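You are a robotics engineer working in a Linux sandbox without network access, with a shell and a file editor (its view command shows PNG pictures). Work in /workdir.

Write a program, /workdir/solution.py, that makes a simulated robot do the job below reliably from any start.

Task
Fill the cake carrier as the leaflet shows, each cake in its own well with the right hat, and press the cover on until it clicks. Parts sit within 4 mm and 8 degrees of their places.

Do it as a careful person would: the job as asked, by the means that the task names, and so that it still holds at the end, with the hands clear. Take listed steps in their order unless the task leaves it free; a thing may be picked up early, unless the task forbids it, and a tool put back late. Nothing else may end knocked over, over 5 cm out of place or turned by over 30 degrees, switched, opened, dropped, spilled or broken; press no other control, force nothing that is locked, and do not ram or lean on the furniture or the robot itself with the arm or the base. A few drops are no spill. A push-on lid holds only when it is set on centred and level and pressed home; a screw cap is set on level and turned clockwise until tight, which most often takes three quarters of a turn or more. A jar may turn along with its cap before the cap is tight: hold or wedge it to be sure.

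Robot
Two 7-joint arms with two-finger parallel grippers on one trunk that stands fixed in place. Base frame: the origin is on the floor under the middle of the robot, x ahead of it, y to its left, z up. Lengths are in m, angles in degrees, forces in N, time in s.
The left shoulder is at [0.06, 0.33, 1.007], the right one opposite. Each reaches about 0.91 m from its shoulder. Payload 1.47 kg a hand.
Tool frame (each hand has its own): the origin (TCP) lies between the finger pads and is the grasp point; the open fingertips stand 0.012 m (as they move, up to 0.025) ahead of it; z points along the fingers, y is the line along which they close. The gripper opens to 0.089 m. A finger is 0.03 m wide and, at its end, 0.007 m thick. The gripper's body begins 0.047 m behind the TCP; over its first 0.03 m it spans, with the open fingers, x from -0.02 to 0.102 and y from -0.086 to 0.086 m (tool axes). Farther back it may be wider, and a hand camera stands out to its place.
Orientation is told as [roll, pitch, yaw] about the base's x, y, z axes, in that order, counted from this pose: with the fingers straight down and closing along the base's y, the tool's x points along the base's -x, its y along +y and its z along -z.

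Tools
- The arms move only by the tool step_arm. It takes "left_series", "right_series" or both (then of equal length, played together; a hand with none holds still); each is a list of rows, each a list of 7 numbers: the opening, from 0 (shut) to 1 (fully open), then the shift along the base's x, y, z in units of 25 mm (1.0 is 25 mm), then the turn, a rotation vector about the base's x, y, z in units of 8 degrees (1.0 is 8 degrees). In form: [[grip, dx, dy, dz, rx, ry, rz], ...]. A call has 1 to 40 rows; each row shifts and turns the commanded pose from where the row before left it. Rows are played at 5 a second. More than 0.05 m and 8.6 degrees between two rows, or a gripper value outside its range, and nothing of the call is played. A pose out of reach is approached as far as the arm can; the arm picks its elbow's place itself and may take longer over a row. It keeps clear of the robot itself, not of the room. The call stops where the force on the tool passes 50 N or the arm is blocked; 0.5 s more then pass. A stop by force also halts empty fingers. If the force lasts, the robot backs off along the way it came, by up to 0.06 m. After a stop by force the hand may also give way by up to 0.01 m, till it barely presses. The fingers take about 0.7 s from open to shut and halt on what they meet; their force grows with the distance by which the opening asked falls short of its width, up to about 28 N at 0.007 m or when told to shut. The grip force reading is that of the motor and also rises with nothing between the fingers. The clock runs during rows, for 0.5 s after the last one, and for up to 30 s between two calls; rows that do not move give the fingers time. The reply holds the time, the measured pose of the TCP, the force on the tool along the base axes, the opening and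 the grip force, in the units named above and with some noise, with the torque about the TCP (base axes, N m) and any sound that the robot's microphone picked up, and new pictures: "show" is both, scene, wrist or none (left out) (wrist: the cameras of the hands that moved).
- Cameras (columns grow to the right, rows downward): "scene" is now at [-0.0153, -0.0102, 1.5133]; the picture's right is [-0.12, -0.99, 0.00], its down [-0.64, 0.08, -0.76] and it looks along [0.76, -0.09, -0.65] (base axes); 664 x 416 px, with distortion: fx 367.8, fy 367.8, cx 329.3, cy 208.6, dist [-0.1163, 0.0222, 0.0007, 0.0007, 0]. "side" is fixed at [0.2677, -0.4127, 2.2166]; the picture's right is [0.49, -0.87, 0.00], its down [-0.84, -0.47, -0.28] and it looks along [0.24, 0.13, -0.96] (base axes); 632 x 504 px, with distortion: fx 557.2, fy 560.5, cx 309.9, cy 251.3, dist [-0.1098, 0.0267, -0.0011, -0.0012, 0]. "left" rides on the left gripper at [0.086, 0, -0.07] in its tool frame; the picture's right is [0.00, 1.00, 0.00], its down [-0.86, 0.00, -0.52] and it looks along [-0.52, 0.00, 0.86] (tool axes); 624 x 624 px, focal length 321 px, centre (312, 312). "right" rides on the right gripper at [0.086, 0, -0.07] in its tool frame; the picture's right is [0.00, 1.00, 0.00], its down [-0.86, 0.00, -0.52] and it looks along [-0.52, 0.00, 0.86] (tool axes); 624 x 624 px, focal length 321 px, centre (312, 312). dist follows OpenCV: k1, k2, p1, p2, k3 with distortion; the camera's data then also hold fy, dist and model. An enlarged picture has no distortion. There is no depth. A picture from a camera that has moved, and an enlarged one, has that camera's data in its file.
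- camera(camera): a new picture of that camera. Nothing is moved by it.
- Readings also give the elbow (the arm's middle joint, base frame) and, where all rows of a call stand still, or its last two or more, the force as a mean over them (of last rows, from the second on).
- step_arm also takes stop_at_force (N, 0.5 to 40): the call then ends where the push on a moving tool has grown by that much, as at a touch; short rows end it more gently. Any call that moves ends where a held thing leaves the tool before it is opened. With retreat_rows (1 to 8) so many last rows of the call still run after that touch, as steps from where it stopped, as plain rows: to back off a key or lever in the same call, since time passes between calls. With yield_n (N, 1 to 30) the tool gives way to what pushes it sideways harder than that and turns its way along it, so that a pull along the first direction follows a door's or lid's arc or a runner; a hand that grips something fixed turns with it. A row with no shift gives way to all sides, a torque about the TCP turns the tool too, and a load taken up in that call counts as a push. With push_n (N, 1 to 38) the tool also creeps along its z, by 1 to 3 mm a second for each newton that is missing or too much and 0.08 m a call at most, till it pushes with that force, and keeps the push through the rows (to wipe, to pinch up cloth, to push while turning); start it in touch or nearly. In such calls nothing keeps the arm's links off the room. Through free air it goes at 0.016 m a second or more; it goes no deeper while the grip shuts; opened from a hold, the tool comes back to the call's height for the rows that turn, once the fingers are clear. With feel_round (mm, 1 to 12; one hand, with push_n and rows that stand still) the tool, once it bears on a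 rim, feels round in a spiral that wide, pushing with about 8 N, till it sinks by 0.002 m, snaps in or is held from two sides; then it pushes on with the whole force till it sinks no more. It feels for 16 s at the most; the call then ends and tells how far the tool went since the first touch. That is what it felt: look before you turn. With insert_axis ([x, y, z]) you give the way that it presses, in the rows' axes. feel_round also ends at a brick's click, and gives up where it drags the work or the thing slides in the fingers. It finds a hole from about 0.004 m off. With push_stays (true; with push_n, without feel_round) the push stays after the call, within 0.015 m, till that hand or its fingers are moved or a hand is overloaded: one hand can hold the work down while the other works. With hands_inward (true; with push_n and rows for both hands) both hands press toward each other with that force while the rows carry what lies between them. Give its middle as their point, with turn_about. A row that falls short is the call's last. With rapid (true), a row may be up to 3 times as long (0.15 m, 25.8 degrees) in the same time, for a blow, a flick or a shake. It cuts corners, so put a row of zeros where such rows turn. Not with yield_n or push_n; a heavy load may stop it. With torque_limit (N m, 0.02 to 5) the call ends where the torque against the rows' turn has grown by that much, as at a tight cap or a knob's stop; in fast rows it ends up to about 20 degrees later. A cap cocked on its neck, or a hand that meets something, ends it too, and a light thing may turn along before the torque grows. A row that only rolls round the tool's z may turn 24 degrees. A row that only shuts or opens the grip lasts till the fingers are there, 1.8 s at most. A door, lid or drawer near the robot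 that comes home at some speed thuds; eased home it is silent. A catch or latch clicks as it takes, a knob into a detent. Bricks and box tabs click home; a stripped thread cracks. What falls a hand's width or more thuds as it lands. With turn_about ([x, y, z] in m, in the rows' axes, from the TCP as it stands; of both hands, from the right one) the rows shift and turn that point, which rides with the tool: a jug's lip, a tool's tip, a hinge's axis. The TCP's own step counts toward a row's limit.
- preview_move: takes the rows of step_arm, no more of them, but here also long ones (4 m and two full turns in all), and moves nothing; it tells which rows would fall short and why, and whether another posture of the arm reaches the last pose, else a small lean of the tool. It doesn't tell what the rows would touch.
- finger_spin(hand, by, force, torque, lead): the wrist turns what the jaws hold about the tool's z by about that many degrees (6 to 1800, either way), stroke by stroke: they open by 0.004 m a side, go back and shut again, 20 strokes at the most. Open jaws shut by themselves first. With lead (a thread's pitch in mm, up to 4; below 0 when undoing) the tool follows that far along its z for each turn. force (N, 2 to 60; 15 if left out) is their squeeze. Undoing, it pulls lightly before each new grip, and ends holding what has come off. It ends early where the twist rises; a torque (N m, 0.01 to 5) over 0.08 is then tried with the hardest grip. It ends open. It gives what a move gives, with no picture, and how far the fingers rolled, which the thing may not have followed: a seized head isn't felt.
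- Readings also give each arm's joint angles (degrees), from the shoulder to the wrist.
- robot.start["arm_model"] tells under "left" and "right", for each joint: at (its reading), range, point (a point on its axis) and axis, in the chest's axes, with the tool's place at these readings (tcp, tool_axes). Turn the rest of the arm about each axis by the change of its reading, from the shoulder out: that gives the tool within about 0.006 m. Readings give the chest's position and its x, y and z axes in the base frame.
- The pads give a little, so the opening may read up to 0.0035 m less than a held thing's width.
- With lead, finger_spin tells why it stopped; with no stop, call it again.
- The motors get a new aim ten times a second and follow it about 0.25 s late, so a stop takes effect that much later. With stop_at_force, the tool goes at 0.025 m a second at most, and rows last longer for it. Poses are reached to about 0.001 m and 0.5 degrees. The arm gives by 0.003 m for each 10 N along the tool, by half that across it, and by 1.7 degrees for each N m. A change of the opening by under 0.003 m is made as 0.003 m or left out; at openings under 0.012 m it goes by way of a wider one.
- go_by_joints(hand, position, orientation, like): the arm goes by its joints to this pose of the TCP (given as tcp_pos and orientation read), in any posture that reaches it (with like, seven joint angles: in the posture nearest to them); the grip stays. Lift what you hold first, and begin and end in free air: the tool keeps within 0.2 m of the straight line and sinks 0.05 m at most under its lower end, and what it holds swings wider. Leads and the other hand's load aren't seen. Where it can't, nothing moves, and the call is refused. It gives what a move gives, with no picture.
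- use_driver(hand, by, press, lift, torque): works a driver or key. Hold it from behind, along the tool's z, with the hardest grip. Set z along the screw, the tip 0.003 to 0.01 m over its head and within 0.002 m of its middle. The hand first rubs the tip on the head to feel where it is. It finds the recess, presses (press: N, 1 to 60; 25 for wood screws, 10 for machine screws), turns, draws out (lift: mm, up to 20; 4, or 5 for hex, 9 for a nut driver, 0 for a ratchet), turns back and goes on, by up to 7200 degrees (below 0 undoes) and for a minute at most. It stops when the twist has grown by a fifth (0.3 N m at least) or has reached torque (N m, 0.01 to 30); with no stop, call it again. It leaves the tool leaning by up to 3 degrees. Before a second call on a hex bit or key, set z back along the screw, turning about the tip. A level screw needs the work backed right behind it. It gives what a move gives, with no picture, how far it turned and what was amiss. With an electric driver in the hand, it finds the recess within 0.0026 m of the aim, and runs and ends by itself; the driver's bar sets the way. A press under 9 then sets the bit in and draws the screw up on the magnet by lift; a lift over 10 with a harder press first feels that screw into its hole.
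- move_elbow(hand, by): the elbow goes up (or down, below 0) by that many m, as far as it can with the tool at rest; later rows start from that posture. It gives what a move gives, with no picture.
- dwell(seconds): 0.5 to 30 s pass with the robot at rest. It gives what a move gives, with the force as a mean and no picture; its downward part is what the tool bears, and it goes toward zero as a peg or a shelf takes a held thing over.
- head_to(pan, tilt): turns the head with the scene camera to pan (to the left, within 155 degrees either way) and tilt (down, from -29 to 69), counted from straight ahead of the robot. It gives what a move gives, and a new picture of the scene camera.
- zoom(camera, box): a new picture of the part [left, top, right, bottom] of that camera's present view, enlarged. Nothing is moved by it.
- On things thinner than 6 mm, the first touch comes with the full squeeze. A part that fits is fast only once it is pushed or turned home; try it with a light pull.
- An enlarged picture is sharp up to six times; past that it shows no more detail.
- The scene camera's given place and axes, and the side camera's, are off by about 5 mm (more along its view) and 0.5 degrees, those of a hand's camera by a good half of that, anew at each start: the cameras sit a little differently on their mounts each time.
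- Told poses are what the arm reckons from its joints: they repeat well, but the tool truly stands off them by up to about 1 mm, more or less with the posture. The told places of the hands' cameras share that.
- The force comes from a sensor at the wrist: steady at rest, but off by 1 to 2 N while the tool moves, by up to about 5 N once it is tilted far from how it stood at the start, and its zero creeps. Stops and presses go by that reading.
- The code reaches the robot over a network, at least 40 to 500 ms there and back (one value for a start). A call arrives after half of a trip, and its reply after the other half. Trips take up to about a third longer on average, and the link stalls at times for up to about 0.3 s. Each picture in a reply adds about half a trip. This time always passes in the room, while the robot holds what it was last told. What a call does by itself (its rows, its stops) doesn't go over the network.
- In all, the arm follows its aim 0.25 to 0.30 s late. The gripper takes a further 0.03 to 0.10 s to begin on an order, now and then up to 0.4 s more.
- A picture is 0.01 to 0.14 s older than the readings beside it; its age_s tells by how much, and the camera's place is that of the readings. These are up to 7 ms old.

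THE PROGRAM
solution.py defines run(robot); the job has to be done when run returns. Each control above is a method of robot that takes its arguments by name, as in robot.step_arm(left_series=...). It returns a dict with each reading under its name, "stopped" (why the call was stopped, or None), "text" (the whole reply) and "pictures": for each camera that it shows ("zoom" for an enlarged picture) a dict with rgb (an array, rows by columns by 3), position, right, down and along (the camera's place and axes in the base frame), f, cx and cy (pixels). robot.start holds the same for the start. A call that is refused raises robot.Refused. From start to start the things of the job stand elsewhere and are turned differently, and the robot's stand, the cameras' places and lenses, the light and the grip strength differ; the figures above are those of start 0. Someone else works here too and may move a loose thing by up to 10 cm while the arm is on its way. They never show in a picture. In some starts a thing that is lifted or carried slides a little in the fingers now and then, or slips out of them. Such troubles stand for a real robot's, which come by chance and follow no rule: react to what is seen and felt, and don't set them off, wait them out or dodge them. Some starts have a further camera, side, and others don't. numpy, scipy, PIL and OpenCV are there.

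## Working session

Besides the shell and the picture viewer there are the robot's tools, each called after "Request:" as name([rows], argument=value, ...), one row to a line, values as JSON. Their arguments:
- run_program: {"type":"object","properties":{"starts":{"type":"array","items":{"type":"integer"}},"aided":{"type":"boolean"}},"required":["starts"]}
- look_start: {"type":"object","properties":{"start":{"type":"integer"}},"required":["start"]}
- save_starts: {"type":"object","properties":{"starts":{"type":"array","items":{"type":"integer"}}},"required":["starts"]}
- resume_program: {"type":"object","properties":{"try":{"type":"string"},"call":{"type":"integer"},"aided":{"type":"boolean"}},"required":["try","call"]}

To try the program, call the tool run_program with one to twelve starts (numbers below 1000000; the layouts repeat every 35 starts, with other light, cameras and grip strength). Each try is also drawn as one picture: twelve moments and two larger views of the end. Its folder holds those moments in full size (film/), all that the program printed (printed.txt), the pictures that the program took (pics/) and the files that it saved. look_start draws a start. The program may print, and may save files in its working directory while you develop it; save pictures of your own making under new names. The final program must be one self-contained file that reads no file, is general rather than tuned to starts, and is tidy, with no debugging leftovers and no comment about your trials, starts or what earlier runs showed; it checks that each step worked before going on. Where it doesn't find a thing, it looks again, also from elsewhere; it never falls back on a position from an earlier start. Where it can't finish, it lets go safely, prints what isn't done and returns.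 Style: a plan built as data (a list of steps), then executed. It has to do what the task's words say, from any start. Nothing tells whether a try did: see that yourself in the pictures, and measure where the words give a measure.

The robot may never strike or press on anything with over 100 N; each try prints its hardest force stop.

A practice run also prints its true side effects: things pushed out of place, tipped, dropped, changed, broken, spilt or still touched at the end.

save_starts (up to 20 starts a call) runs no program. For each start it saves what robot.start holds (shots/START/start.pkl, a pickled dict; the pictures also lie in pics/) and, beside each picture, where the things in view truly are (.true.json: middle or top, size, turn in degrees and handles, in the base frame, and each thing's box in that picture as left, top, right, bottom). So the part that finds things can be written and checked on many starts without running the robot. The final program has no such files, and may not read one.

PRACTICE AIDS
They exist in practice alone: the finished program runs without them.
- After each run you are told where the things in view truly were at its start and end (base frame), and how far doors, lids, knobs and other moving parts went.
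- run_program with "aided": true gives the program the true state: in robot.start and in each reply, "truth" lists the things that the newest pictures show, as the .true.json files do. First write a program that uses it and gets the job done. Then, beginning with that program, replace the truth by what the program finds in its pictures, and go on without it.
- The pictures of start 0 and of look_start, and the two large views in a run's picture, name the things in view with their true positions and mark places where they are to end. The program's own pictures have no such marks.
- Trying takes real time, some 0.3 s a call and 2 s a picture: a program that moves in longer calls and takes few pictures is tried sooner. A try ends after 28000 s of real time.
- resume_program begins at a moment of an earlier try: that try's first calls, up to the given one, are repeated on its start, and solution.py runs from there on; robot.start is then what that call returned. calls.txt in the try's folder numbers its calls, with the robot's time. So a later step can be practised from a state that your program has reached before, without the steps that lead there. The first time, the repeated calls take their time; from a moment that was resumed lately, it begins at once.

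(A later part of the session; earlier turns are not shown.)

```bash
cd /workdir && cat src/a_geom.py src/b_view.py
```

```text
"""Fill a cake carrier as its leaflet shows and press the cover on.

Poses are 4 x 4 matrices in the base frame, lengths are in m and angles in degrees.
"""
import functools
import itertools
from dataclasses import dataclass, field, replace

import cv2
import numpy as np
from scipy.spatial.transform import Rotation

# ---------------------------------------------------------------- geometry

X, Y, Z = np.eye(3)
TABLE_Z = 0.74
FINGERS_DOWN = np.diag([-1.0, 1.0, -1.0, 1.0])


def frame(axes=np.eye(3), origin=(0, 0, 0)):
    pose = np.eye(4)
    pose[:3, :3], pose[:3, 3] = axes, origin
    return pose


def shift(x=0.0, y=0.0, z=0.0):
    return frame(origin=(x, y, z))


def turn(axis, degrees):
    return frame(Rotation.from_rotvec(np.asarray(axis) * degrees, degrees=True).as_matrix())


def planar(x, y, yaw, z=TABLE_Z):
    return shift(x, y, z) @ turn(Z, yaw)


@functools.cache
def symmetries(count):
    return np.array([turn(Z, 360 * k / count) for k in range(count)])


def apply(pose, points):
    """Points (n x 3) carried by one pose or by a stack of poses."""
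    return np.asarray(points, float) @ np.swapaxes(pose[..., :3, :3], -1, -2) + pose[..., None, :3, 3]


def inverse(pose):
    return np.linalg.inv(pose)


def norm(v):
    return np.linalg.norm(v, axis=-1)


def unit(v):
    return v / norm(v)[..., None]


def heading(v):
    return np.degrees(np.arctan2(v[1], v[0]))


def tilt(pose):
    return np.degrees(np.arccos(np.clip(pose[2, 2], -1, 1)))


def angle(a, b):
    """The turn between poses, or between a stack of poses and one."""
    trace = (a[..., :3, :3] * b[:3, :3]).sum((-1, -2))
    return np.degrees(np.arccos(np.clip((trace - 1) / 2, -1, 1)))


def squared(pose):
    """The pose turned about its own z till its y is level."""
    return planar(*pose[:2, 3], heading(pose[:, 2]), pose[2, 3]) @ turn(Y, tilt(pose))


def tool(yaw, lean):
    """The hand's turn with the fingers leaning towards yaw and its camera on the side of yaw."""
    return turn(Z, yaw) @ turn(Y, -lean) @ FINGERS_DOWN @ turn(Z, 180)


def grid(xs, ys, zs):
    return np.array(list(itertools.product(*map(np.atleast_1d, (xs, ys, zs)))), float)


def ring(radius, z, count=24):
    a = np.arange(count) * 2 * np.pi / count
    return np.stack([radius * np.cos(a), radius * np.sin(a), np.full(count, z)], 1)


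def outline(a, b, z, step=0.03):
    """Points round a rectangle with the half sides a and b."""
    xs, ys = (np.linspace(-h, h, int(2 * h / step) + 2) for h in (a, b))
    return np.vstack([grid(xs, (-b, b), z), grid((-a, a), ys[1:-1], z)])


# ---------------------------------------------------------------- pictures

# Ranges of log(red / green), of log(blue / green) and of brightness, and the softness of the first two.
COLOURS = {
    "wood": ((0.05, 0.4), (-0.7, -0.24), (60, 999), 0.07),
    "block": ((0.19, 0.32), (-0.6, -0.3), (90, 999), 0.035),
    "teal": ((-9, -0.25), (-0.42, 0.1), (20, 999), 0.12),
    "pale teal": ((-9, -0.08), (-0.45, 0.1), (20, 999), 0.06),
    "white": ((-0.1, 0.07), (-0.21, 0.12), (80, 999), 0.04),
    "cream": ((-0.02, 0.135), (-0.45, -0.1), (110, 999), 0.03),
    "paper": ((0.02, 0.125), (-0.34, -0.17), (80, 999), 0.02),
    "dark": ((-9, 9), (-9, 9), (-99, 75), 0.1),
    "chocolate": ((0.1, 0.62), (-0.8, -0.1), (-99, 85), 0.06),
    "red velvet": ((0.72, 9), (-0.8, 0.25), (20, 999), 0.15),
    "lemon": ((0.0, 0.65), (-9, -0.68), (60, 999), 0.12),
    "pink": ((0.3, 0.95), (-0.08, 0.6), (45, 999), 0.1),
    "green": ((-9, -0.15), (-9, -0.42), (25, 999), 0.12),
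    "blue": ((-9, -0.08), (0.15, 9), (25, 999), 0.1),
}


def within(value, limits, soft):
    return np.clip(np.minimum(value - limits[0], limits[1] - value) / (2 * soft) + 0.5, 0, 1)


def likeness(rgb, colour):
    """How well colours match a named one, from 0 to 1."""
    redness, blueness, brightness, soft = COLOURS[colour]
    r, g, b = np.moveaxis(rgb + 8, -1, 0)
    return (within(np.log(r / g), redness, soft) * within(np.log(b / g), blueness, soft)
            * within(np.maximum(np.maximum(r, g), b) - 8, brightness, 20))


def specks(rgb):
    """Where small dark spots lie on wood, from 0 to 1."""
    around = cv2.medianBlur(np.uint8(np.clip(rgb, 0, 255)), 9).astype(np.float32)
    depth = 1 - (rgb[..., 0] + 8) / (around[..., 0] + 8)
    return cv2.dilate(np.clip(depth * 5 - 0.75, 0, 1) * likeness(around, "wood"), np.ones((5, 5)))


def wood_gains(picture):
    """The gains that give the table top its standard colour."""
    pixels = np.asarray(picture["rgb"], np.float32)[::4, ::4].reshape(-1, 3)
    pixels = pixels[pixels[:, 1] > 60]
    warmth = (pixels[:, 0] - pixels[:, 2]) / (pixels[:, 0] + pixels[:, 2])
    level = np.percentile(warmth, 88)
    for _ in range(4):
        wood = np.abs(warmth - level) < 0.05
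        level = np.median(warmth[wood])
    return np.float32((170, 142, 92)) / np.median(pixels[wood], 0)


def sample(image, pixels):
    at = np.clip(pixels - 0.5, -10, 5000).astype(np.float32)
    return cv2.remap(image, at[..., 0], at[..., 1], cv2.INTER_LINEAR)


class View:
    """A colour-corrected picture with its camera and a mask of where it shows the room."""

    def __init__(self, picture, gains):
        self.rgb = np.asarray(picture["rgb"], np.float32) * gains
        axes = np.array([picture[name] for name in ("right", "down", "along")]).T
        self.pose = frame(axes, picture["position"])
        self.tool = None
        self.focal = np.array([picture["f"], picture.get("fy", picture["f"])])
        self.centre = np.array([picture["cx"], picture["cy"]])
        self.dist = picture.get("dist")
        self.open = np.ones(self.rgb.shape[:2], np.float32)
        self.maps = {}

    @property
    def eye(self):
        return self.pose[:3, 3]

    def project(self, points):
        local = (points - self.eye) @ self.pose[:3, :3]
        xy = local[..., :2] / np.maximum(local[..., 2:], 1e-4)
        if self.dist is not None:
            r2 = np.minimum((xy ** 2).sum(-1, keepdims=True), 2.0)
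            xy = xy * (1 + self.dist[0] * r2 + self.dist[1] * r2 ** 2)
        return xy * self.focal + self.centre

    def hide(self, points):
        """Mask out what a convex body covers."""
        pixels = np.clip(self.project(points), -3000, 3000).astype(np.int32)
        cv2.fillConvexPoly(self.open, cv2.convexHull(pixels), 0)

    def colour(self, name):
        if name not in self.maps:
            self.maps[name] = specks(self.rgb) if name == "speck" else likeness(self.rgb, name)
        return self.maps[name]


def sweep(views, probes, centre, half, cell, yaws):
    """Slide and turn probes (colour, weight, points) over the table; gives score, yaw and place for each cell."""
    reach = int(max(norm(points[:, :2]).max() for _, _, points in probes) / cell) + 2
    nx, ny = (2 * int(h / cell) + 1 for h in half)
    xs = centre[0] + (np.arange(nx + 2 * reach) - reach - nx // 2) * cell
    ys = centre[1] + (np.arange(ny + 2 * reach) - reach - ny // 2) * cell
    plane = np.stack([*np.meshgrid(xs, ys, indexing="ij"), np.zeros((len(xs), len(ys)))], -1)
    probes = [(name, weight, points, np.round(points[:, 2] / cell) * cell) for name, weight, points in probes]
    layers = {}
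    for z in {z for *_, heights in probes for z in heights}:
        pixels = [view.project(plane + Z * (TABLE_Z + z)) for view in views]
        seen = [sample(view.open, at) for view, at in zip(views, pixels)]
        for name in {name for name, *_, heights in probes if z in heights}:
            total = sum(sample(view.colour(name), at) * s for view, at, s in zip(views, pixels, seen))
            layers[name, z] = total / np.maximum(sum(seen), 1)
    best, best_yaw = np.full((nx, ny), -9, np.float32), np.zeros((nx, ny))
    for yaw in yaws:
        score = np.zeros((nx, ny), np.float32)
        for name, weight, points, heights in probes:
            cells = np.rint(apply(turn(Z, yaw), points)[:, :2] / cell).astype(int) + reach
            part = np.zeros_like(score)
            for (i, j), z in zip(cells, heights):
                part += layers[name, z][i:i + nx, j:j + ny]
            score += part * (weight / len(points))
        best_yaw[score > best] = yaw
        best = np.maximum(best, score)
    return best, best_yaw, plane[reach:-reach, reach:-reach, :2]


@dataclass
class Edge:
    """The border of a colour: the outline of convex points, or (with a side) a loop through them.

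    With normals, only the stretches whose surface faces the camera count.
    """
    colour: str
    points: np.ndarray
    normals: np.ndarray = None
    side: int = 0

    def trace(self, view, pose):
        """Points along the border as the view shows it, and the picture's directions out of the colour."""
        placed = apply(pose, self.points)
        pixels = view.project(placed)
        a = np.arange(len(pixels)) if self.side else cv2.convexHull(np.float32(pixels), returnPoints=False)[:, 0]
        b = np.roll(a, -1)
        lengths = norm(pixels[b] - pixels[a]) + 1e-9
        if self.normals is not None:
            facing = (unit(view.eye - placed) * (self.normals @ pose[:3, :3].T)).sum(1)
            lengths *= facing[a] + facing[b] > (0.2 if self.side else -0.3)
        ends = np.cumsum(lengths)
        count = int(min(ends[-1] / 3, 100))
        along = (np.arange(count) + 0.5) * ends[-1] / max(count, 1)
        k = np.searchsorted(ends, along)
        rest = ((ends[k] - along) / lengths[k])[:, None]
        way = (pixels[b] - pixels[a])[k] / lengths[k, None]
        points = rest * self.points[a[k]] + (1 - rest) * self.points[b[k]]
        return points, way[:, ::-1] * (1, -1) * (self.side or 1)

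    def match(self, view, pose, reach):
        """For each visible point: the point, its direction, where its border is (NaN if nowhere), metres a pixel."""
        points, out = self.trace(view, pose)
        pixels = view.project(apply(pose, points))
        if len(points):
            shown = sample(view.open, pixels[:, None] + out[:, None] * np.c_[[-2, 2]]).min(1) > 0.99
            points, out, pixels = points[shown], out[shown], pixels[shown]
        if not len(points):
            return None
        scale = norm(apply(pose, points) - view.eye) / view.focal[0]
        span = int(max(reach / scale.mean(), 2)) + 3
        offsets = np.arange(-span, span + 1.0)
        across = pixels[:, None] + out[:, None] * offsets[:, None]
        rgb, inside = sample(view.rgb, across), sample(view.colour(self.colour), across)
        falls = np.maximum(inside[:, :-4], inside[:, 1:-3]) - np.minimum(inside[:, 3:-1], inside[:, 4:])
        contrast = norm(rgb[:, 2:] - rgb[:, :-2])
        strength = np.sqrt(contrast[:, 1:-1]) * np.maximum(falls, 0) * (1 - 0.4 * np.abs(offsets[2:-2]) / span)
        rows, best = np.arange(len(points)), strength.argmax(1)
        before, peak, after = (contrast[rows, best + i] for i in range(3))
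        fine = np.clip((after - before) / np.maximum(2 * (2 * peak - before - after), 1e-3), -0.7, 0.7)
        found = np.where((falls[rows, best] > 0.25) & (peak > 8), offsets[best + 2] + fine, np.nan)
        return points, out, (pixels * out).sum(1) + found, scale


def fit(views, edges, pose, slack, reaches=(0.006, 0.004, 0.002, 0.001), axes=np.eye(3)):
    """Move a pose until its edges lie on those in the pictures; gives the pose and the share of edges found.

    slack says how far it may go: along three axes (m) and about them (degrees).
    """
    def moved(step):
        step = step * slack
        spin = Rotation.from_rotvec(axes @ step[3:], degrees=True).as_matrix()
        return frame(spin @ pose[:3, :3], pose[:3, 3] + axes @ step[:3])

    def misses(step):
        at = moved(step)
        return np.concatenate([((view.project(apply(at, points)) * out).sum(1) - border) * scale
                               for view, points, out, border, scale in matches])

    step, share = np.zeros(6), 0.0
    for reach in reaches:
        found = [(view, edge.match(view, moved(step), reach)) for view in views for edge in edges]
        matches = [(view, *match) for view, match in found if match]
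        if not matches:
            return pose, 0.0
        noise = np.concatenate([match[-1] for match in matches]) + 0.0003
        for tolerance in np.geomspace(reach, reach / 3, 4):
            miss = misses(step)
            good = np.isfinite(miss)
            slopes = np.stack([(misses(step + 0.01 * one) - miss) / 0.01 for one in np.eye(6)], 1)[good]
            weights = (1 / (1 + (miss / np.maximum(tolerance, noise / 2)) ** 2) ** 2 / noise ** 2)[good]
            normal = slopes.T * weights
            step -= np.linalg.solve(normal @ slopes + np.eye(6), normal @ miss[good] + step)
        share = np.mean(np.abs(np.nan_to_num(misses(step), nan=1.0)) < 1.2 * noise)
    return moved(step), share
```

```bash
cd /workdir && cat src/c_things.py
```

```text
# ---------------------------------------------------------------- the things: shapes and looks

FLAVOURS = ("chocolate", "red velvet", "lemon")
HAT_COLOURS = ("pink", "green", "blue")
FLOOR = 0.004
WELLS = grid((-0.076, 0, 0.076), (-0.04, 0.04), 0)
CAKE_TOP = 0.046
BLOCK_TOP = 0.024
BLOCK_HOLES = grid(np.linspace(-0.12, 0.12, 6), 0, BLOCK_TOP)
HAT_LYING = shift(0, 0, 0.0142) @ turn(Y, 103.3)
HAT_BAND = np.vstack([ring(0.0125, z, 48) for z in (0, 0.009)])
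LEAFLET_SHEET = shift(0, 0, 0.0057) @ turn(Y, 30) @ frame(np.array([-Y, Z, -X]).T)
LEAFLET_PLAN = LEAFLET_SHEET @ shift(0.1265, 0.064, 0)
PLAN_SCALE = 0.55
LEVEL_SLACK = (0.004, 0.004, 0.0001, 0.02, 0.02, 2)
# The printed colours, as logarithms of their red, green and blue against the paper's.
INKS = {"chocolate": (-1.01, -1.1, -1.14), "red velvet": (-0.54, -1.03, -1.06), "lemon": (-0.11, -0.36, -0.87),
        "pink": (-0.48, -0.87, -0.67), "green": (-1.04, -0.67, -0.97), "blue": (-1.05, -0.81, -0.51)}


def corners(a, b, zs):
    return grid((-a, a), (-b, b), zs)


def radial(lift=0.0):
    return unit(ring(1, lift))


def cone_radius(z):
    return 0.0123 - (z - 0.009) * 0.341


def ball(centre, radius):
    return np.vstack([ring(radius * np.cos(a), radius * np.sin(a), 16) for a in np.linspace(-1.4, 1.4, 9)]) + centre


def box(a, b, bottom, top, x=0.0, y=0.0):
    return shift(x, y, (bottom + top) / 2), (a, b, (top - bottom) / 2), 0.0


def bead(z, radius):
    return shift(0, 0, z), (0, 0, 0), radius


@dataclass
class Shape:
    """What a kind of thing looks like, how it may rest on the table and what room it takes."""
    edges: list
    rests: list
    turns: int
    boxes: list
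    slack: tuple = LEVEL_SLACK
    squash: float = 0.0


def base_shape(colour):
    rim = np.vstack([outline(0.1165, 0.081, 0.02), outline(0.122, 0.086, 0.004)])
    probes = [("teal", 1, rim), ("teal", -1, outline(0.136, 0.1, 0.004)), ("wood", -1, outline(0.09, 0.055, 0.004))]
    hull = np.vstack([corners(0.1254, 0.0894, (0, 0.005)), corners(0.118, 0.0823, 0.022)])
    walls = [box(0.003, 0.084, 0, 0.022, x=x) for x in (-0.117, 0.117)]
    walls += [box(0.12, 0.003, 0, 0.022, y=y) for y in (-0.081, 0.081)]
    return Shape([Edge("teal", hull)], [(np.eye(4), probes)], 2, walls + [box(0.126, 0.09, 0, FLOOR)])


def insert_shape(colour):
    plate = np.vstack([grid((-0.106, -0.038, 0.038, 0.106), np.linspace(-0.07, 0.07, 7), 0.016),
                       grid((-0.076, 0, 0.076), (-0.072, 0.072), 0.016)])
    holes = np.vstack([ring(0.014, 0.016, 6) + well for well in WELLS])
    probes = [("white", 1, plate), ("white", -0.7, holes), ("white", -0.3, outline(0.124, 0.088, 0.016))]
    edges = [Edge("white", ring(0.0244, z) + well, radial() * way, 1)
             for well in WELLS for z, way in ((0.017, 1), (0.014, -1))]
    return Shape(edges + [Edge("white", corners(0.1142, 0.0782, (0.014, 0.017)))], [(np.eye(4), probes)], 2,
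                 [box(0.114, 0.078, 0, 0.017), box(0.03, 0.007, 0.017, 0.042)])


def cover_shape(colour):
    bars = [(0.1211, 0.1234), (-0.0873, 0.0873)], [(-0.1234, 0.1234), (0.0847, 0.0873)]
    edges = [Edge("pale teal", grid(*bar, (0, 0.006)) * (way, way, 1)) for bar in bars for way in (1, -1)]
    probes = [("pale teal", 0.7, outline(0.122, 0.086, 0.003)), ("teal", -0.7, outline(0.108, 0.072, 0.003)),
              ("teal", 0.6, grid(np.linspace(-0.045, 0.045, 7), 0, 0.136)),
              ("teal", -0.4, outline(0.065, 0.025, 0.136))]
    return Shape(edges + [Edge("teal", corners(0.0494, 0.0077, (0.1305, 0.141)))], [(np.eye(4), probes)], 2,
                 [box(0.123, 0.087, 0, 0.112), box(0.05, 0.008, 0.112, 0.142)])


def cake_shape(colour):
    profile = [(0.021, 0), (0.0253, 0.026), (0.0259, 0.03), (0.0244, 0.034)]
    body = np.vstack([ring(r, z, 32) for r, z in profile])
    edges = [Edge(colour, body, np.outer(body[:, 2] == 0, -Z)), Edge("cream", ring(0.0023, 0.0431), None, 1)]
    upright = [(colour, 1, ring(0.0228, 0.033, 16)), (colour, -0.5, ring(0.012, 0.042, 8)),
               ("cream", 0.4, ring(0.015, 0.042, 8)), (colour, -0.4, ring(0.038, 0.033, 16))]
    toppled = [(colour, 0.9, grid(0, (-0.017, 0, 0.017), (0.005, 0.016, 0.027))),
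               ("cream", 0.3, grid(0, (-0.008, 0, 0.008), 0.043)),
               (colour, -0.6, np.vstack([grid(0, (-0.036, 0.036), (0, 0.03)), grid(0, 0, (-0.015, 0.046))]))]
    rests = [(shift(0, 0, FLOOR), upright), (shift(0, 0, 0.015) @ turn(Y, 33), upright),
             (shift(0, 0, 0.021) @ turn(Y, 81), toppled)]
    bun = shift(0, 0, 0.025), (0.0045, 0.0045, 0), 0.021
    return Shape(edges, rests, 0, [bun], (0.004, 0.004, 0.002, 6, 6, 6), 0.115)


def hat_shape(colour):
    flank = radial(0.341)
    stripes = ((0.009, 1), (0.016, -1), (0.0182, 1), (0.026, -1), (0.0282, 1))
    cone = np.vstack([ring(cone_radius(z), z) for z in (0.009, 0.039)])
    edges = [Edge(colour, ring(cone_radius(z) + 0.00013, z), flank, -side) for z, side in stripes]
    edges += [Edge(colour, cone, np.vstack([flank, flank])), Edge("white", ball(Z * 0.0439, 0.0041))]
    body = np.vstack([grid(0, (-0.007, 0, 0.007), 0.014), grid(0, (-0.003, 0.003), 0.023), grid(0, 0, 0.033)])
    beside = np.vstack([grid(0, (-0.018, 0.018), (0.01, 0.02)), grid(0, (-0.012, 0.012), 0.035), grid(0, 0, -0.006)])
    lying = [(colour, 1.2, body), ("white", 0.3, grid(0, 0, 0.043)), (colour, -0.8, beside)]
    upright = [(colour, 1.2, ring(0.0095, 0.014, 8)), ("white", 0.3, grid(0, 0, 0.043)),
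               (colour, -0.8, ring(0.024, 0.02, 8))]
    rests = [(HAT_LYING, lying), (shift(0, 0, 0.011) @ turn(Y, 62), lying), (shift(0, 0, 0.03), upright),
             (shift(0, 0, FLOOR + CAKE_TOP), upright)]
    beads = [bead(0.005, 0.0131), bead(0.021, 0.0085), bead(0.033, 0.005), bead(0.044, 0.0042), bead(-0.013, 0.003)]
    return Shape(edges, rests, 0, beads, (0.004, 0.004, 0.003, 15, 15, 15))


def block_shape(colour):
    probes = [("block", 0.5, grid(np.linspace(-0.134, 0.134, 12), (-0.018, 0, 0.018), BLOCK_TOP)),
              ("block", -0.3, outline(0.152, 0.038, BLOCK_TOP, 0.02)), ("speck", 1, BLOCK_HOLES)]
    edges = [Edge("block", corners(0.14, 0.025, (0, BLOCK_TOP)))]
    edges += [Edge("wood", ring(0.0022, 0, 12) + hole, None, 1) for hole in BLOCK_HOLES]
    return Shape(edges, [(np.eye(4), probes)], 1, [box(0.14, 0.025, 0, BLOCK_TOP)])


def sheet_shape(colour):
    probes = [("paper", 1, outline(0.122, 0.06, 0.004, 0.015)), ("paper", -1, outline(0.142, 0.08, 0.004, 0.015))]
    return Shape([Edge("paper", corners(0.129, 0.0665, 0.004))], [(np.eye(4), probes)], 2,
                 [box(0.135, 0.073, 0, 0.004)])


def leaflet_shape(colour):
    paper = apply(LEAFLET_SHEET, grid(np.linspace(-0.2, 0.2, 11), (0.005, 0.138), 0))
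    around = np.vstack([grid(np.linspace(-0.2, 0.2, 11), -0.015, 0), grid((-0.225, 0.225), (0.02, 0.06, 0.1), 0)])
    probes = [("white", 0.6, paper), ("white", -0.6, apply(LEAFLET_SHEET, around)),
              ("teal", 0.6, apply(LEAFLET_PLAN, outline(0.066, 0.046, 0))),
              ("teal", -0.6, apply(LEAFLET_PLAN, outline(0.05, 0.03, 0)))]
    edges = [Edge("white", apply(LEAFLET_SHEET, grid((-0.21, 0.21), (0, 0.297), 0))),
             Edge("teal", apply(LEAFLET_PLAN, corners(0.0695, 0.0495, 0)))]
    sheet = LEAFLET_SHEET @ shift(0, 0.1485, -0.004), (0.21, 0.15, 0.006), 0.0
    return Shape(edges, [(np.eye(4), probes)], 1, [sheet, box(0.08, 0.21, 0, 0.03, x=0.075)],
                 (0.006, 0.006, 0.002, 0.3, 1, 3))


SHAPES = {"base": base_shape, "insert": insert_shape, "cover": cover_shape, "cake": cake_shape, "hat": hat_shape,
          "block": block_shape, "sheet": sheet_shape, "leaflet": leaflet_shape}


class Thing:
    def __init__(self, kind, colour="", pose=None):
        self.kind, self.colour, self.pose = kind, colour, pose
        self.shape, self.share, self.wedged = SHAPES[kind](colour), 0.0, False

    def __str__(self):
        return f"{self.colour} {self.kind}".strip()

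    @property
    def middle(self):
        return apply(self.pose, [Z * self.shape.boxes[0][0][2, 3]])[0]

    def boxes(self):
        return [(self.pose @ pose, half, pad) for pose, half, pad in self.shape.boxes]

    def balls(self):
        """Balls (x, y, z, radius) in the thing's own frame that mark out its room."""
        parts = []
        for pose, half, pad in self.shape.boxes:
            points = apply(pose, grid(*(np.linspace(-h, h, int(np.ceil(2 * h / 0.03)) + 1) for h in half)))
            parts.append(np.c_[points, np.full(len(points), pad)])
        return np.vstack(parts)

    def hull(self):
        balls = self.balls()
        return apply(self.pose, (balls[:, None, :3] + (balls[:, None, 3:] + 0.001) * ball(0, 1)[::3]).reshape(-1, 3))

    def measure(self, views, slack=None):
        """Move the thing to where it fits the pictures best; gives the share of its edges that they show."""
        for reach in (0.008, 0.003):
            self.pose, self.share = fit(views, self.shape.edges, self.pose, slack or self.shape.slack,
                                        np.geomspace(reach, 0.001, 4))
        if not self.shape.turns:
            self.pose = squared(self.pose)
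        if self.kind == "hat":
            above = apply(self.pose, HAT_BAND)[:, 2].min() - TABLE_Z
            sight = self.pose[:3, 3] - views[-1].eye
            if abs(above) < 0.003:
                self.pose = shift(*(-sight * above / sight[2])) @ self.pose
        return self.share

    def candidates(self, views, centre, half, count):
        """The likeliest poses in a rectangle of the table, as (score, pose), best first."""
        small = self.shape.turns == 0
        cell, apart = (0.003, 0.025) if small else (0.004, 0.08)
        found = []
        for rest, probes in self.shape.rests:
            yaws = np.arange(0, 360 / max(self.shape.turns, 1), 15 if small else 3)
            yaws = [0] if small and tilt(rest) < 1 else yaws
            probes = [(colour, weight, apply(rest, points)) for colour, weight, points in probes]
            score, yaw, place = sweep(views, probes, centre, half, cell, yaws)
            for _ in range(count):
                best = np.unravel_index(score.argmax(), score.shape)
                found.append((score[best], planar(*place[best], yaw[best]) @ rest))
                score[norm(place - place[best]) < apart] = -9
        return sorted(found, key=lambda one: -one[0])


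def find_table(view):
    """The table's frame: its origin in the middle of the near edge, its x away from the robot."""
    def rim(inset):
        return np.vstack([grid(inset, np.linspace(-0.58, 0.58, 30), 0),
                          grid(np.linspace(0.02, 0.45, 15), (inset - 0.6, 0.6 - inset), 0)])

    probes = [("wood", side, np.vstack([rim(side * 0.005), rim(side * 0.02)])) for side in (1, -1)]
    score, yaw, place = sweep([view], probes, (0.4, -0.05), (0.25, 0.3), 0.004, np.arange(-15, 15.1, 0.5))
    best = np.unravel_index(score.argmax(), score.shape)
    return planar(*place[best], yaw[best]), score[best]


def find(views, kind, colour, centre, half, count=1):
    """Up to count things of one kind and colour in a rectangle of the table, the surest first."""
    trials = []
    for score, pose in Thing(kind, colour).candidates(views, centre, half, count + 1):
        if score > 0.4:
            thing = Thing(kind, colour, pose)
            trials.append((thing.measure(views) + score / 3, thing))
    found = []
    for _, thing in sorted(trials, key=lambda trial: -trial[0]):
        if all(norm(thing.middle - other.middle) > 0.02 for other in found):
            found.append(thing)
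    return found[:count]


def read_leaflet(view, leaflet):
    """The flavour and the hat that the leaflet's view from above shows in each well, or None if it is unclear."""
    pose, share = fit([view], leaflet.shape.edges[1:], leaflet.pose, leaflet.shape.slack)

    def colours(points):
        return sample(view.rgb, view.project(apply(pose @ LEAFLET_PLAN, points * PLAN_SCALE))[None])[0] + 1

    def ink(well, radii, names):
        seen = np.log(colours(np.vstack([ring(r, 0) for r in radii]) + well).mean(0) / paper)
        name = min(names, key=lambda name: norm(seen - INKS[name]))
        return name if norm(seen - INKS[name]) < 0.3 else None

    paper = np.median(colours(grid((-0.038, 0.038), (-0.06, -0.04, 0.04, 0.06), 0)), 0)
    recipe = [(ink(well, (0.0215, 0.023), FLAVOURS), ink(well, (0.006, 0.008, 0.01), HAT_COLOURS)) for well in WELLS]
    return recipe if share > 0.7 and all(map(all, recipe)) else None
```

```bash
cd /workdir && cat src/d_arm.py
```

```text
# ---------------------------------------------------------------- the robot's body and its motion

FULL_WIDTH = 0.0888
CAMERA_AT = np.array([0.086, 0.0, -0.07])
CAMERA_LEAN = 31.0
PADS_SEEN_OFF = np.array([0.00125, 0.0, -0.00205])


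class Trouble(Exception):
    """A step went wrong and is worth another try."""


def tip_ahead(width):
    """How far the fingertips stand ahead of the TCP."""
    return np.sqrt(0.055 ** 2 - (width / 2 - 0.009) ** 2) - 0.030


@functools.cache
def hand_balls(width):
    """The gripper and its camera as balls (x, y, z, radius) in the tool frame."""
    tip, half = tip_ahead(width), width / 2
    tips = [(x, half + y, tip - 0.0015, 0.0015) for x in (-0.0135, 0.0135) for y in (0.0015, 0.0055)]
    pads = [(x, half + 0.0035, tip - back, 0.0035) for x in (-0.0115, 0, 0.0115) for back in (0.0035, 0.012)]
    shanks = [(x, half + 0.006, tip - back, 0.006) for x in (-0.009, 0.009) for back in (0.023, 0.035)]
    side = np.array(tips + pads + shanks + [
        (0, half + 0.014, tip - 0.048, 0.017), (0, half + 0.026, tip - 0.063, 0.019),
        (0, half / 2 + 0.031, tip / 2 - 0.077, 0.02), (0, 0.017, -0.067, 0.024),
        (0, 0.024, -0.095, 0.032), (0.086, 0.007, -0.076, 0.027), (0, 0.04, -0.17, 0.02)])
    middle = [(0.05, 0, -0.092, 0.019), (0, 0, -0.125, 0.044), (0, 0, -0.16, 0.044), (-0.04, 0, -0.1, 0.017)]
    back_box = [(-0.053, y, z, 0.004) for y in (-0.012, 0, 0.012) for z in (-0.085, -0.1, -0.115)]
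    return np.vstack([side, side * (1, -1, 1, 1), middle, back_box])


def carried(pose, balls):
    return np.c_[apply(pose, balls[:, :3]), balls[:, 3]]


class Solids:
    """Obstacles, each a box (pose, half sides) padded by a radius."""

    def __init__(self, boxes):
        poses, halves, pads = zip(*boxes)
        self.into, self.half, self.pad = inverse(np.array(poses)), np.array(halves, float), np.array(pads)

    def distances(self, points, which=slice(None)):
        into = self.into[which].astype(np.float32)
        local = points.astype(np.float32) @ into[:, :3, :3].reshape(-1, 3).T + into[:, :3, 3].ravel()
        out = np.abs(local).reshape(len(points), -1, 3) - self.half[which].astype(np.float32)
        x, y, z = out[..., 0], out[..., 1], out[..., 2]
        beyond = np.sqrt(np.maximum(x, 0) ** 2 + np.maximum(y, 0) ** 2 + np.maximum(z, 0) ** 2)
        return beyond + np.minimum(np.maximum(np.maximum(x, y), z), 0) - self.pad[which]

    def gap(self, points, radii):
        """The least clearance, up to 0.05, of each of n sets of balls (n x k x 3)."""
        middles = points.mean(0)
        spread = norm(points - middles).max(0) + radii
        near = self.distances(middles) - spread[:, None] < 0.05
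        gaps = np.full(len(points), 0.05)
        balls = near.any(1)
        if balls.any():
            each = self.distances(points[:, balls].reshape(-1, 3), near.any(0)).min(1)
            gaps = np.minimum(gaps, (each.reshape(len(points), -1) - radii[balls]).min(1))
        return gaps


def spins(axis, angles):
    return Rotation.from_rotvec(np.outer(angles, axis)).as_matrix()


class Arm:
    """Kinematics of one arm; joint angles are in radians."""

    UPPER = np.array([0.0525, 0, 0.293])
    FORE = np.array([-0.0775, 0, 0.3425])
    HAND = np.array([-0.076, 0, 0.2468])
    FLIP = np.diag([-1.0, -1.0, 1.0])
    LINKS = [("shoulder", [(0, 0, -0.19, 0.055), (0, 0, -0.1, 0.055)]),
             ("upper", [(0, 0.085, 0, 0.055), (0, 0.08, 0.1, 0.055), (0, 0, 0.17, 0.055)]),
             ("elbow", [(0, 0, 0, 0.055), (0, 0.09, 0, 0.052), (-0.0775, 0.085, 0.06, 0.052),
                        (-0.0775, 0, 0.08, 0.05), (-0.0775, 0, 0.17, 0.05)]),
             ("fore", [(0, 0.04, -0.13, 0.045), (0, 0.075, -0.07, 0.04), (0, 0.075, 0, 0.045)]),
             ("wrist", [(0, 0, 0, 0.047), (-0.076, 0, -0.025, 0.047), (-0.076, 0, 0.02, 0.045),
                        (-0.076, 0, 0.07, 0.043)])]
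    RADII = np.array([ball[3] for _, balls in LINKS for ball in balls])

    def __init__(self, start, name):
        model = start["arm_model"][name]
        self.name, self.side = name, 1 if name == "left" else -1
        self.limits = np.radians(np.array(model["range"]) + (6, -6))
        self.limits[1, 0] = np.radians(-62)
        self.shoulder = np.array(start["chest position"]) + model["point"][0]

    def frames(self, q):
        """Axes and origin of each link for a stack of postures."""
        k, n = -self.side, len(q)
        shoulder = np.tile(self.shoulder, (n, 1))
        upper = spins(Z, k * q[:, 0]) @ spins(Y, q[:, 1])
        rolled = upper @ spins(Z, k * q[:, 2])
        elbow_at, elbow = shoulder + rolled @ self.UPPER, rolled @ spins(Y, q[:, 3])
        wrist_at, fore = elbow_at + elbow @ self.FORE, elbow @ spins(Z, k * q[:, 4])
        wrist = fore @ spins(Y, q[:, 5])
        return {"shoulder": (np.tile(np.eye(3), (n, 1, 1)), shoulder), "upper": (upper, shoulder),
                "elbow": (elbow, elbow_at), "fore": (fore, wrist_at), "wrist": (wrist, wrist_at),
                "tool": (wrist @ spins(Z, k * q[:, 6]) @ self.FLIP, wrist_at + wrist @ self.HAND)}

    def tool_pose(self, q):
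        axes, origin = self.frames(q[None])["tool"]
        return frame(axes[0], origin[0])

    def solve(self, pose):
        """The postures that reach a pose, for each of a fine row of angles of the last joint."""
        k = -self.side
        q7 = np.radians(np.arange(-168, 169, 2.0))
        wrist = pose[:3, :3] @ self.FLIP @ spins(Z, -k * q7)
        span = pose[:3, 3] - wrist @ self.HAND - self.shoulder
        a, b = norm(self.UPPER), norm(self.FORE)
        cos_bend = (norm(span) ** 2 - a * a - b * b) / (2 * a * b)
        fits = np.abs(cos_bend) < 0.99
        if not fits.any():
            return np.zeros((0, 7))
        q7, wrist, span = q7[fits], wrist[fits], unit(span[fits])
        q4 = np.arccos(cos_bend[fits]) + np.arctan2(*self.UPPER[::2]) - np.arctan2(*self.FORE[::2])
        bend = spins(Y, q4)
        own_span, own_fore = unit(self.UPPER + bend @ self.FORE), bend[:, :, 2]
        along = (own_span * own_fore).sum(1)
        own_out = own_fore - along[:, None] * own_span
        lean = (wrist[:, :, 1] * span).sum(1)
        across = wrist[:, :, 1] - lean[:, None] * span + 1e-12
        cos_swivel = -along * lean / (norm(own_out) * norm(across))
        sin_swivel = np.sqrt(np.clip(1 - cos_swivel ** 2, 0, 1))
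        own = np.stack([own_span, unit(own_out), np.cross(own_span, unit(own_out))], -2)
        found = []
        for sign in (1, -1):
            out = cos_swivel[:, None] * unit(across) + sign * sin_swivel[:, None] * np.cross(span, unit(across))
            rolled = np.stack([span, out, np.cross(span, out)], -1) @ own
            rest = np.swapaxes(rolled @ bend, 1, 2) @ wrist
            q5, q6 = np.arctan2(-rest[:, 0, 1], rest[:, 1, 1]), np.arctan2(-rest[:, 2, 0], rest[:, 2, 2])
            for way in (1, -1):
                q1 = np.arctan2(way * rolled[:, 1, 2], way * rolled[:, 0, 2])
                q2 = way * np.arccos(np.clip(rolled[:, 2, 2], -1, 1))
                q3 = np.arctan2(way * rolled[:, 2, 1], -way * rolled[:, 2, 0])
                found.append(np.stack([k * q1, q2, k * q3, q4, k * q5, q6, q7], 1)[sin_swivel > 0])
        q = np.vstack(found)
        return q[((q > self.limits[:, 0]) & (q < self.limits[:, 1])).all(1)]

    def strain(self, q):
        """How awkward postures are: twisted, near a limit or near a singularity."""
        spare = np.minimum(q - self.limits[:, 0], self.limits[:, 1] - q)
        return (q ** 2 @ (0.25, 0.05, 0.4, 0, 0.12, 0, 0.03) + np.exp(-spare / 0.1).sum(1)
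                + 0.5 * np.exp(-(q[:, 5] / 0.2) ** 2) + np.exp(-(q[:, 3] - 0.5) / 0.15))

    def balls(self, q, tool_balls):
        frames = self.frames(q)
        parts = [(name, np.array(balls)[:, :3] * (1, self.side, 1)) for name, balls in self.LINKS]
        points = [at @ np.swapaxes(frames[name][0], 1, 2) + frames[name][1][:, None]
                  for name, at in parts + [("tool", tool_balls[:, :3])]]
        return np.concatenate(points, 1), np.concatenate([self.RADII, tool_balls[:, 3]])

    def boxes(self, q, opening, berth, drop=0.0):
        """The arm as an obstacle with a berth round it, while it goes down by drop."""
        points, radii = self.balls(q[None], hand_balls(opening))
        return [(shift(*point - Z * drop / 2), Z * drop / 2, radius + berth) for point, radius in zip(points[0], radii)]

    def gap(self, q, tool_balls, solids, bare=False):
        """The clearance of each posture from itself and from the obstacles; bare leaves the tool out of the latter."""
        points, radii = self.balls(q, tool_balls)
        moving = slice(2, len(self.RADII) if bare else None)
        gaps = solids.gap(points[:, moving], radii[moving] + 0.012)
        for inner, outer, margin in ((slice(0, 5), slice(10, None), 0.025), (slice(5, 11), slice(17, None), 0.01)):
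            apart = norm(points[:, inner, None] - points[:, None, outer]) - radii[inner, None] - radii[outer]
            gaps = np.minimum(gaps, apart.min((1, 2)) - margin)
        return gaps

    def posture(self, pose, tool_balls, solids, near=None, pull=0.1, bare=False):
        """The easiest free posture for a pose and its cost, which is infinite where there is none."""
        q = self.solve(pose)
        cost = self.strain(q) + (0 if near is None else pull * ((q - near) ** 2).sum(1))
        order = np.argsort(cost)
        for batch in (order[:12], order[12::3]):
            if len(batch):
                gaps = self.gap(q[batch], tool_balls, solids, bare)
                if gaps.max() > 0:
                    total = np.where(gaps > 0, cost[batch] + 0.5 * np.exp(-np.abs(gaps) / 0.015), np.inf)
                    return q[batch[total.argmin()]], total.min()
        return None, np.inf

    def route(self, start, goal, tool_balls, solids, ease=0.0):
        """Postures that lead to the goal along straight, free lines in joint space; the margin is eased if need be."""
        ends = np.minimum(self.gap(np.array([start, goal]), tool_balls, solids), 0.004) - 0.002

        def free(a, b):
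            steps = np.linspace(a, b, int(np.abs(b - a).max() / 0.05) + 3)
            least = (ends + 0.04 * np.abs(steps[:, None] - (start, goal)).max(2)).min(1)
            return (self.gap(steps, tool_balls, solids) > np.minimum(least, 0.002) - ease).all()

        if free(start, goal):
            return [goal]
        chance = np.random.default_rng(0)
        from_start, from_goal = [], []
        for spread in np.linspace(0.1, 0.9, 300):
            via = start + chance.uniform() * (goal - start) + chance.normal(0, spread, 7) - 0.2 * np.eye(7)[1]
            via = np.clip(via, *self.limits.T)
            if self.gap(via[None], tool_balls, solids)[0] < 0.005 - ease:
                continue
            first, last = free(start, via), free(via, goal)
            if first and last:
                return [via, goal]
            pairs = [(via, b) for b in from_goal[-4:] if first] + [(a, via) for a in from_start[-4:] if last]
            for a, b in pairs:
                if free(a, b):
                    return [a, b, goal]
            from_start += [via] * int(first)
            from_goal += [via] * int(last)
        if ease < 0.01:
            return self.route(start, goal, tool_balls, solids, ease + 0.004)
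        raise Trouble(f"no free way for the {self.name} arm")


class Hand(Arm):
    """One arm with its gripper and its camera, as it is driven."""

    def __init__(self, robot, name):
        super().__init__(robot.start, name)
        self.robot, self.reply = robot, robot.start
        self.aim, self.opening = self.pose, FULL_WIDTH
        self.gains = np.ones(3, np.float32)
        self.mount = self.told_mount = inverse(self.pose) @ View(robot.start["pictures"][name], self.gains).pose
        self.home = self.joints

    def read(self, what):
        return np.array(self.reply[f"{self.name}_{what}"], float)

    @property
    def pose(self):
        axes = Rotation.from_euler("xyz", self.read("orientation"), degrees=True).as_matrix()
        return frame(axes, self.read("tcp_pos")) @ FINGERS_DOWN

    @property
    def joints(self):
        return np.radians(self.read("joint angles"))

    @property
    def parked(self):
        return norm(self.pose[:3, 3] - self.tool_pose(self.home)[:3, 3]) < 0.015

    def go(self, q, splits=4):
        """Go to a posture by the joints, in halves where the way is bent or is refused."""
        pose, half_way = self.tool_pose(q), (self.joints + q) / 2
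        sag = self.tool_pose(half_way)[:3, 3] - (pose[:3, 3] + self.pose[:3, 3]) / 2
        if not splits or (norm(sag) < 0.08 and sag[2] > -0.03):
            angles = Rotation.from_matrix((pose @ FINGERS_DOWN)[:3, :3]).as_euler("xyz", degrees=True)
            try:
                self.reply = self.robot.go_by_joints(hand=self.name, position=pose[:3, 3].tolist(),
                                                     orientation=angles.tolist(), like=np.degrees(q).tolist())
            except self.robot.Refused as why:
                if not splits:
                    raise Trouble(f"the {self.name} arm refused a move: {why}")
            else:
                self.aim = self.pose if self.reply["stopped"] else pose
                if self.reply["stopped"]:
                    raise Trouble(f"the {self.name} arm stopped: {self.reply['stopped']}")
                return
        self.go(half_way, splits - 1)
        self.go(q, splits - 1)

    def line(self, pose, stride=0.02, rest=0, **options):
        """Move straight to a pose; tells whether the hand got there without a stop."""
        way = pose[:3, 3] - self.aim[:3, 3]
        twist = Rotation.from_matrix(pose[:3, :3] @ self.aim[:3, :3].T).as_rotvec(degrees=True)
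        count = int(np.clip(np.ceil(max(norm(way) / stride, norm(twist) / 5)), 1, 40 - rest))
        grip = float(np.clip(self.opening / FULL_WIDTH, 0, 1))
        rows = [[grip, *(way / count / 0.025).tolist(), *(twist / count / 8).tolist()]] * count
        self.reply = self.robot.step_arm(**{f"{self.name}_series": rows + [[grip] + [0.0] * 6] * rest}, **options)
        self.aim = self.pose if self.reply["stopped"] else pose
        return not self.reply["stopped"]

    def lower(self, pose, force):
        """Go down to a pose, slowly for the last stretch; gives the height at which a touch ended that."""
        if self.line(shift(z=0.03) @ pose, 0.005, rest=1, stop_at_force=force + 1):
            self.aim = self.pose
            self.line(pose, 0.0015, rest=1, stop_at_force=force)
        return self.pose[2, 3] - pose[2, 3]

    def lift(self, pose):
        """Withdraw to a pose, also if a load stirs in the fingers on the way."""
        for _ in range(4):
            if self.line(pose, 0.01):
                break

    def bear(self, force):
        """A small step up or down that brings the upward force on the tool nearer to this one."""
        step = np.clip(0.0004 * (self.read("contact_force")[2] - force), -0.005, 0.005)
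        self.line(shift(z=step) @ self.aim, 0.002, rest=4)

    def grip(self, opening):
        if opening != self.opening:
            self.opening = opening
            self.line(self.aim, rest=2)

    def view(self, picture):
        """A picture of this hand's camera, with the gripper masked out."""
        view = View(picture, self.gains)
        view.tool = view.pose @ inverse(self.told_mount)
        view.pose = view.tool @ self.mount
        half = self.read("width") / 2
        tip = tip_ahead(2 * half)
        pad = grid((-0.017, 0.017), (half - 0.001, half + 0.014), (tip + 0.001, tip - 0.05))
        knuckle = np.vstack([grid((-0.017, 0.022), (half + 0.001, half + 0.03), tip - 0.037),
                             grid((-0.017, 0.022), (0.012, 0.1), -0.058)])
        body = grid((-0.03, 0.027), (-0.1, 0.1), (-0.046, -0.06))
        for part in (pad, pad * (1, -1, 1), knuckle, knuckle * (1, -1, 1), body):
            view.hide(apply(view.tool, part))
        return view

    def picture(self):
        self.line(self.aim, show="wrist")
        return self.reply["pictures"][self.name]

    def zoom(self, point, radius):
        self.line(self.aim)
        lens = self.robot.start["pictures"][self.name]
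        local = apply(inverse(self.pose @ self.mount), [point])[0]
        centre, scale = np.array([lens["cx"], lens["cy"]]), lens["f"] / local[2]
        half = min(radius * scale, centre.min())
        middle = np.clip(centre + local[:2] * scale, half, 2 * centre - half)
        box = np.r_[middle - half, middle + half].tolist()
        return self.view(self.robot.zoom(camera=self.name, box=box)["pictures"]["zoom"])

    def calibrate(self, pictures):
        """Take the colour balance from the table and the camera's true place from the open fingers' outlines."""
        self.gains = np.mean([wood_gains(picture) for picture in pictures], 0)
        views = [View(picture, self.gains) for picture in pictures]
        for view in views:
            view.pose = self.told_mount
        half, tip = self.read("width") / 2, tip_ahead(self.read("width"))
        pad = np.array([(-0.015, 0, -0.034), (-0.015, 0, -0.0015), (-0.0135, 0, 0), (0.0135, 0, 0),
                        (0.015, 0.002, -0.0004), (0.015, 0.0072, -0.0004), (0.015, 0.0072, -0.016)])
        edges = [Edge("dark", (pad + (0, half, tip)) * (1, side, 1) + PADS_SEEN_OFF) for side in (1, -1)]
        seen, _ = fit(views, edges, np.eye(4), (0.004,) * 3 + (0.3,) * 3, (0.01, 0.006, 0.003, 0.0015, 0.001))
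        self.mount = inverse(seen) @ self.told_mount


def camera_pose(place, yaw, lean):
    """The tool pose that has the camera at a place, looking lean degrees off straight down towards yaw."""
    return shift(*place) @ tool(yaw, CAMERA_LEAN + lean) @ shift(*-CAMERA_AT)
```

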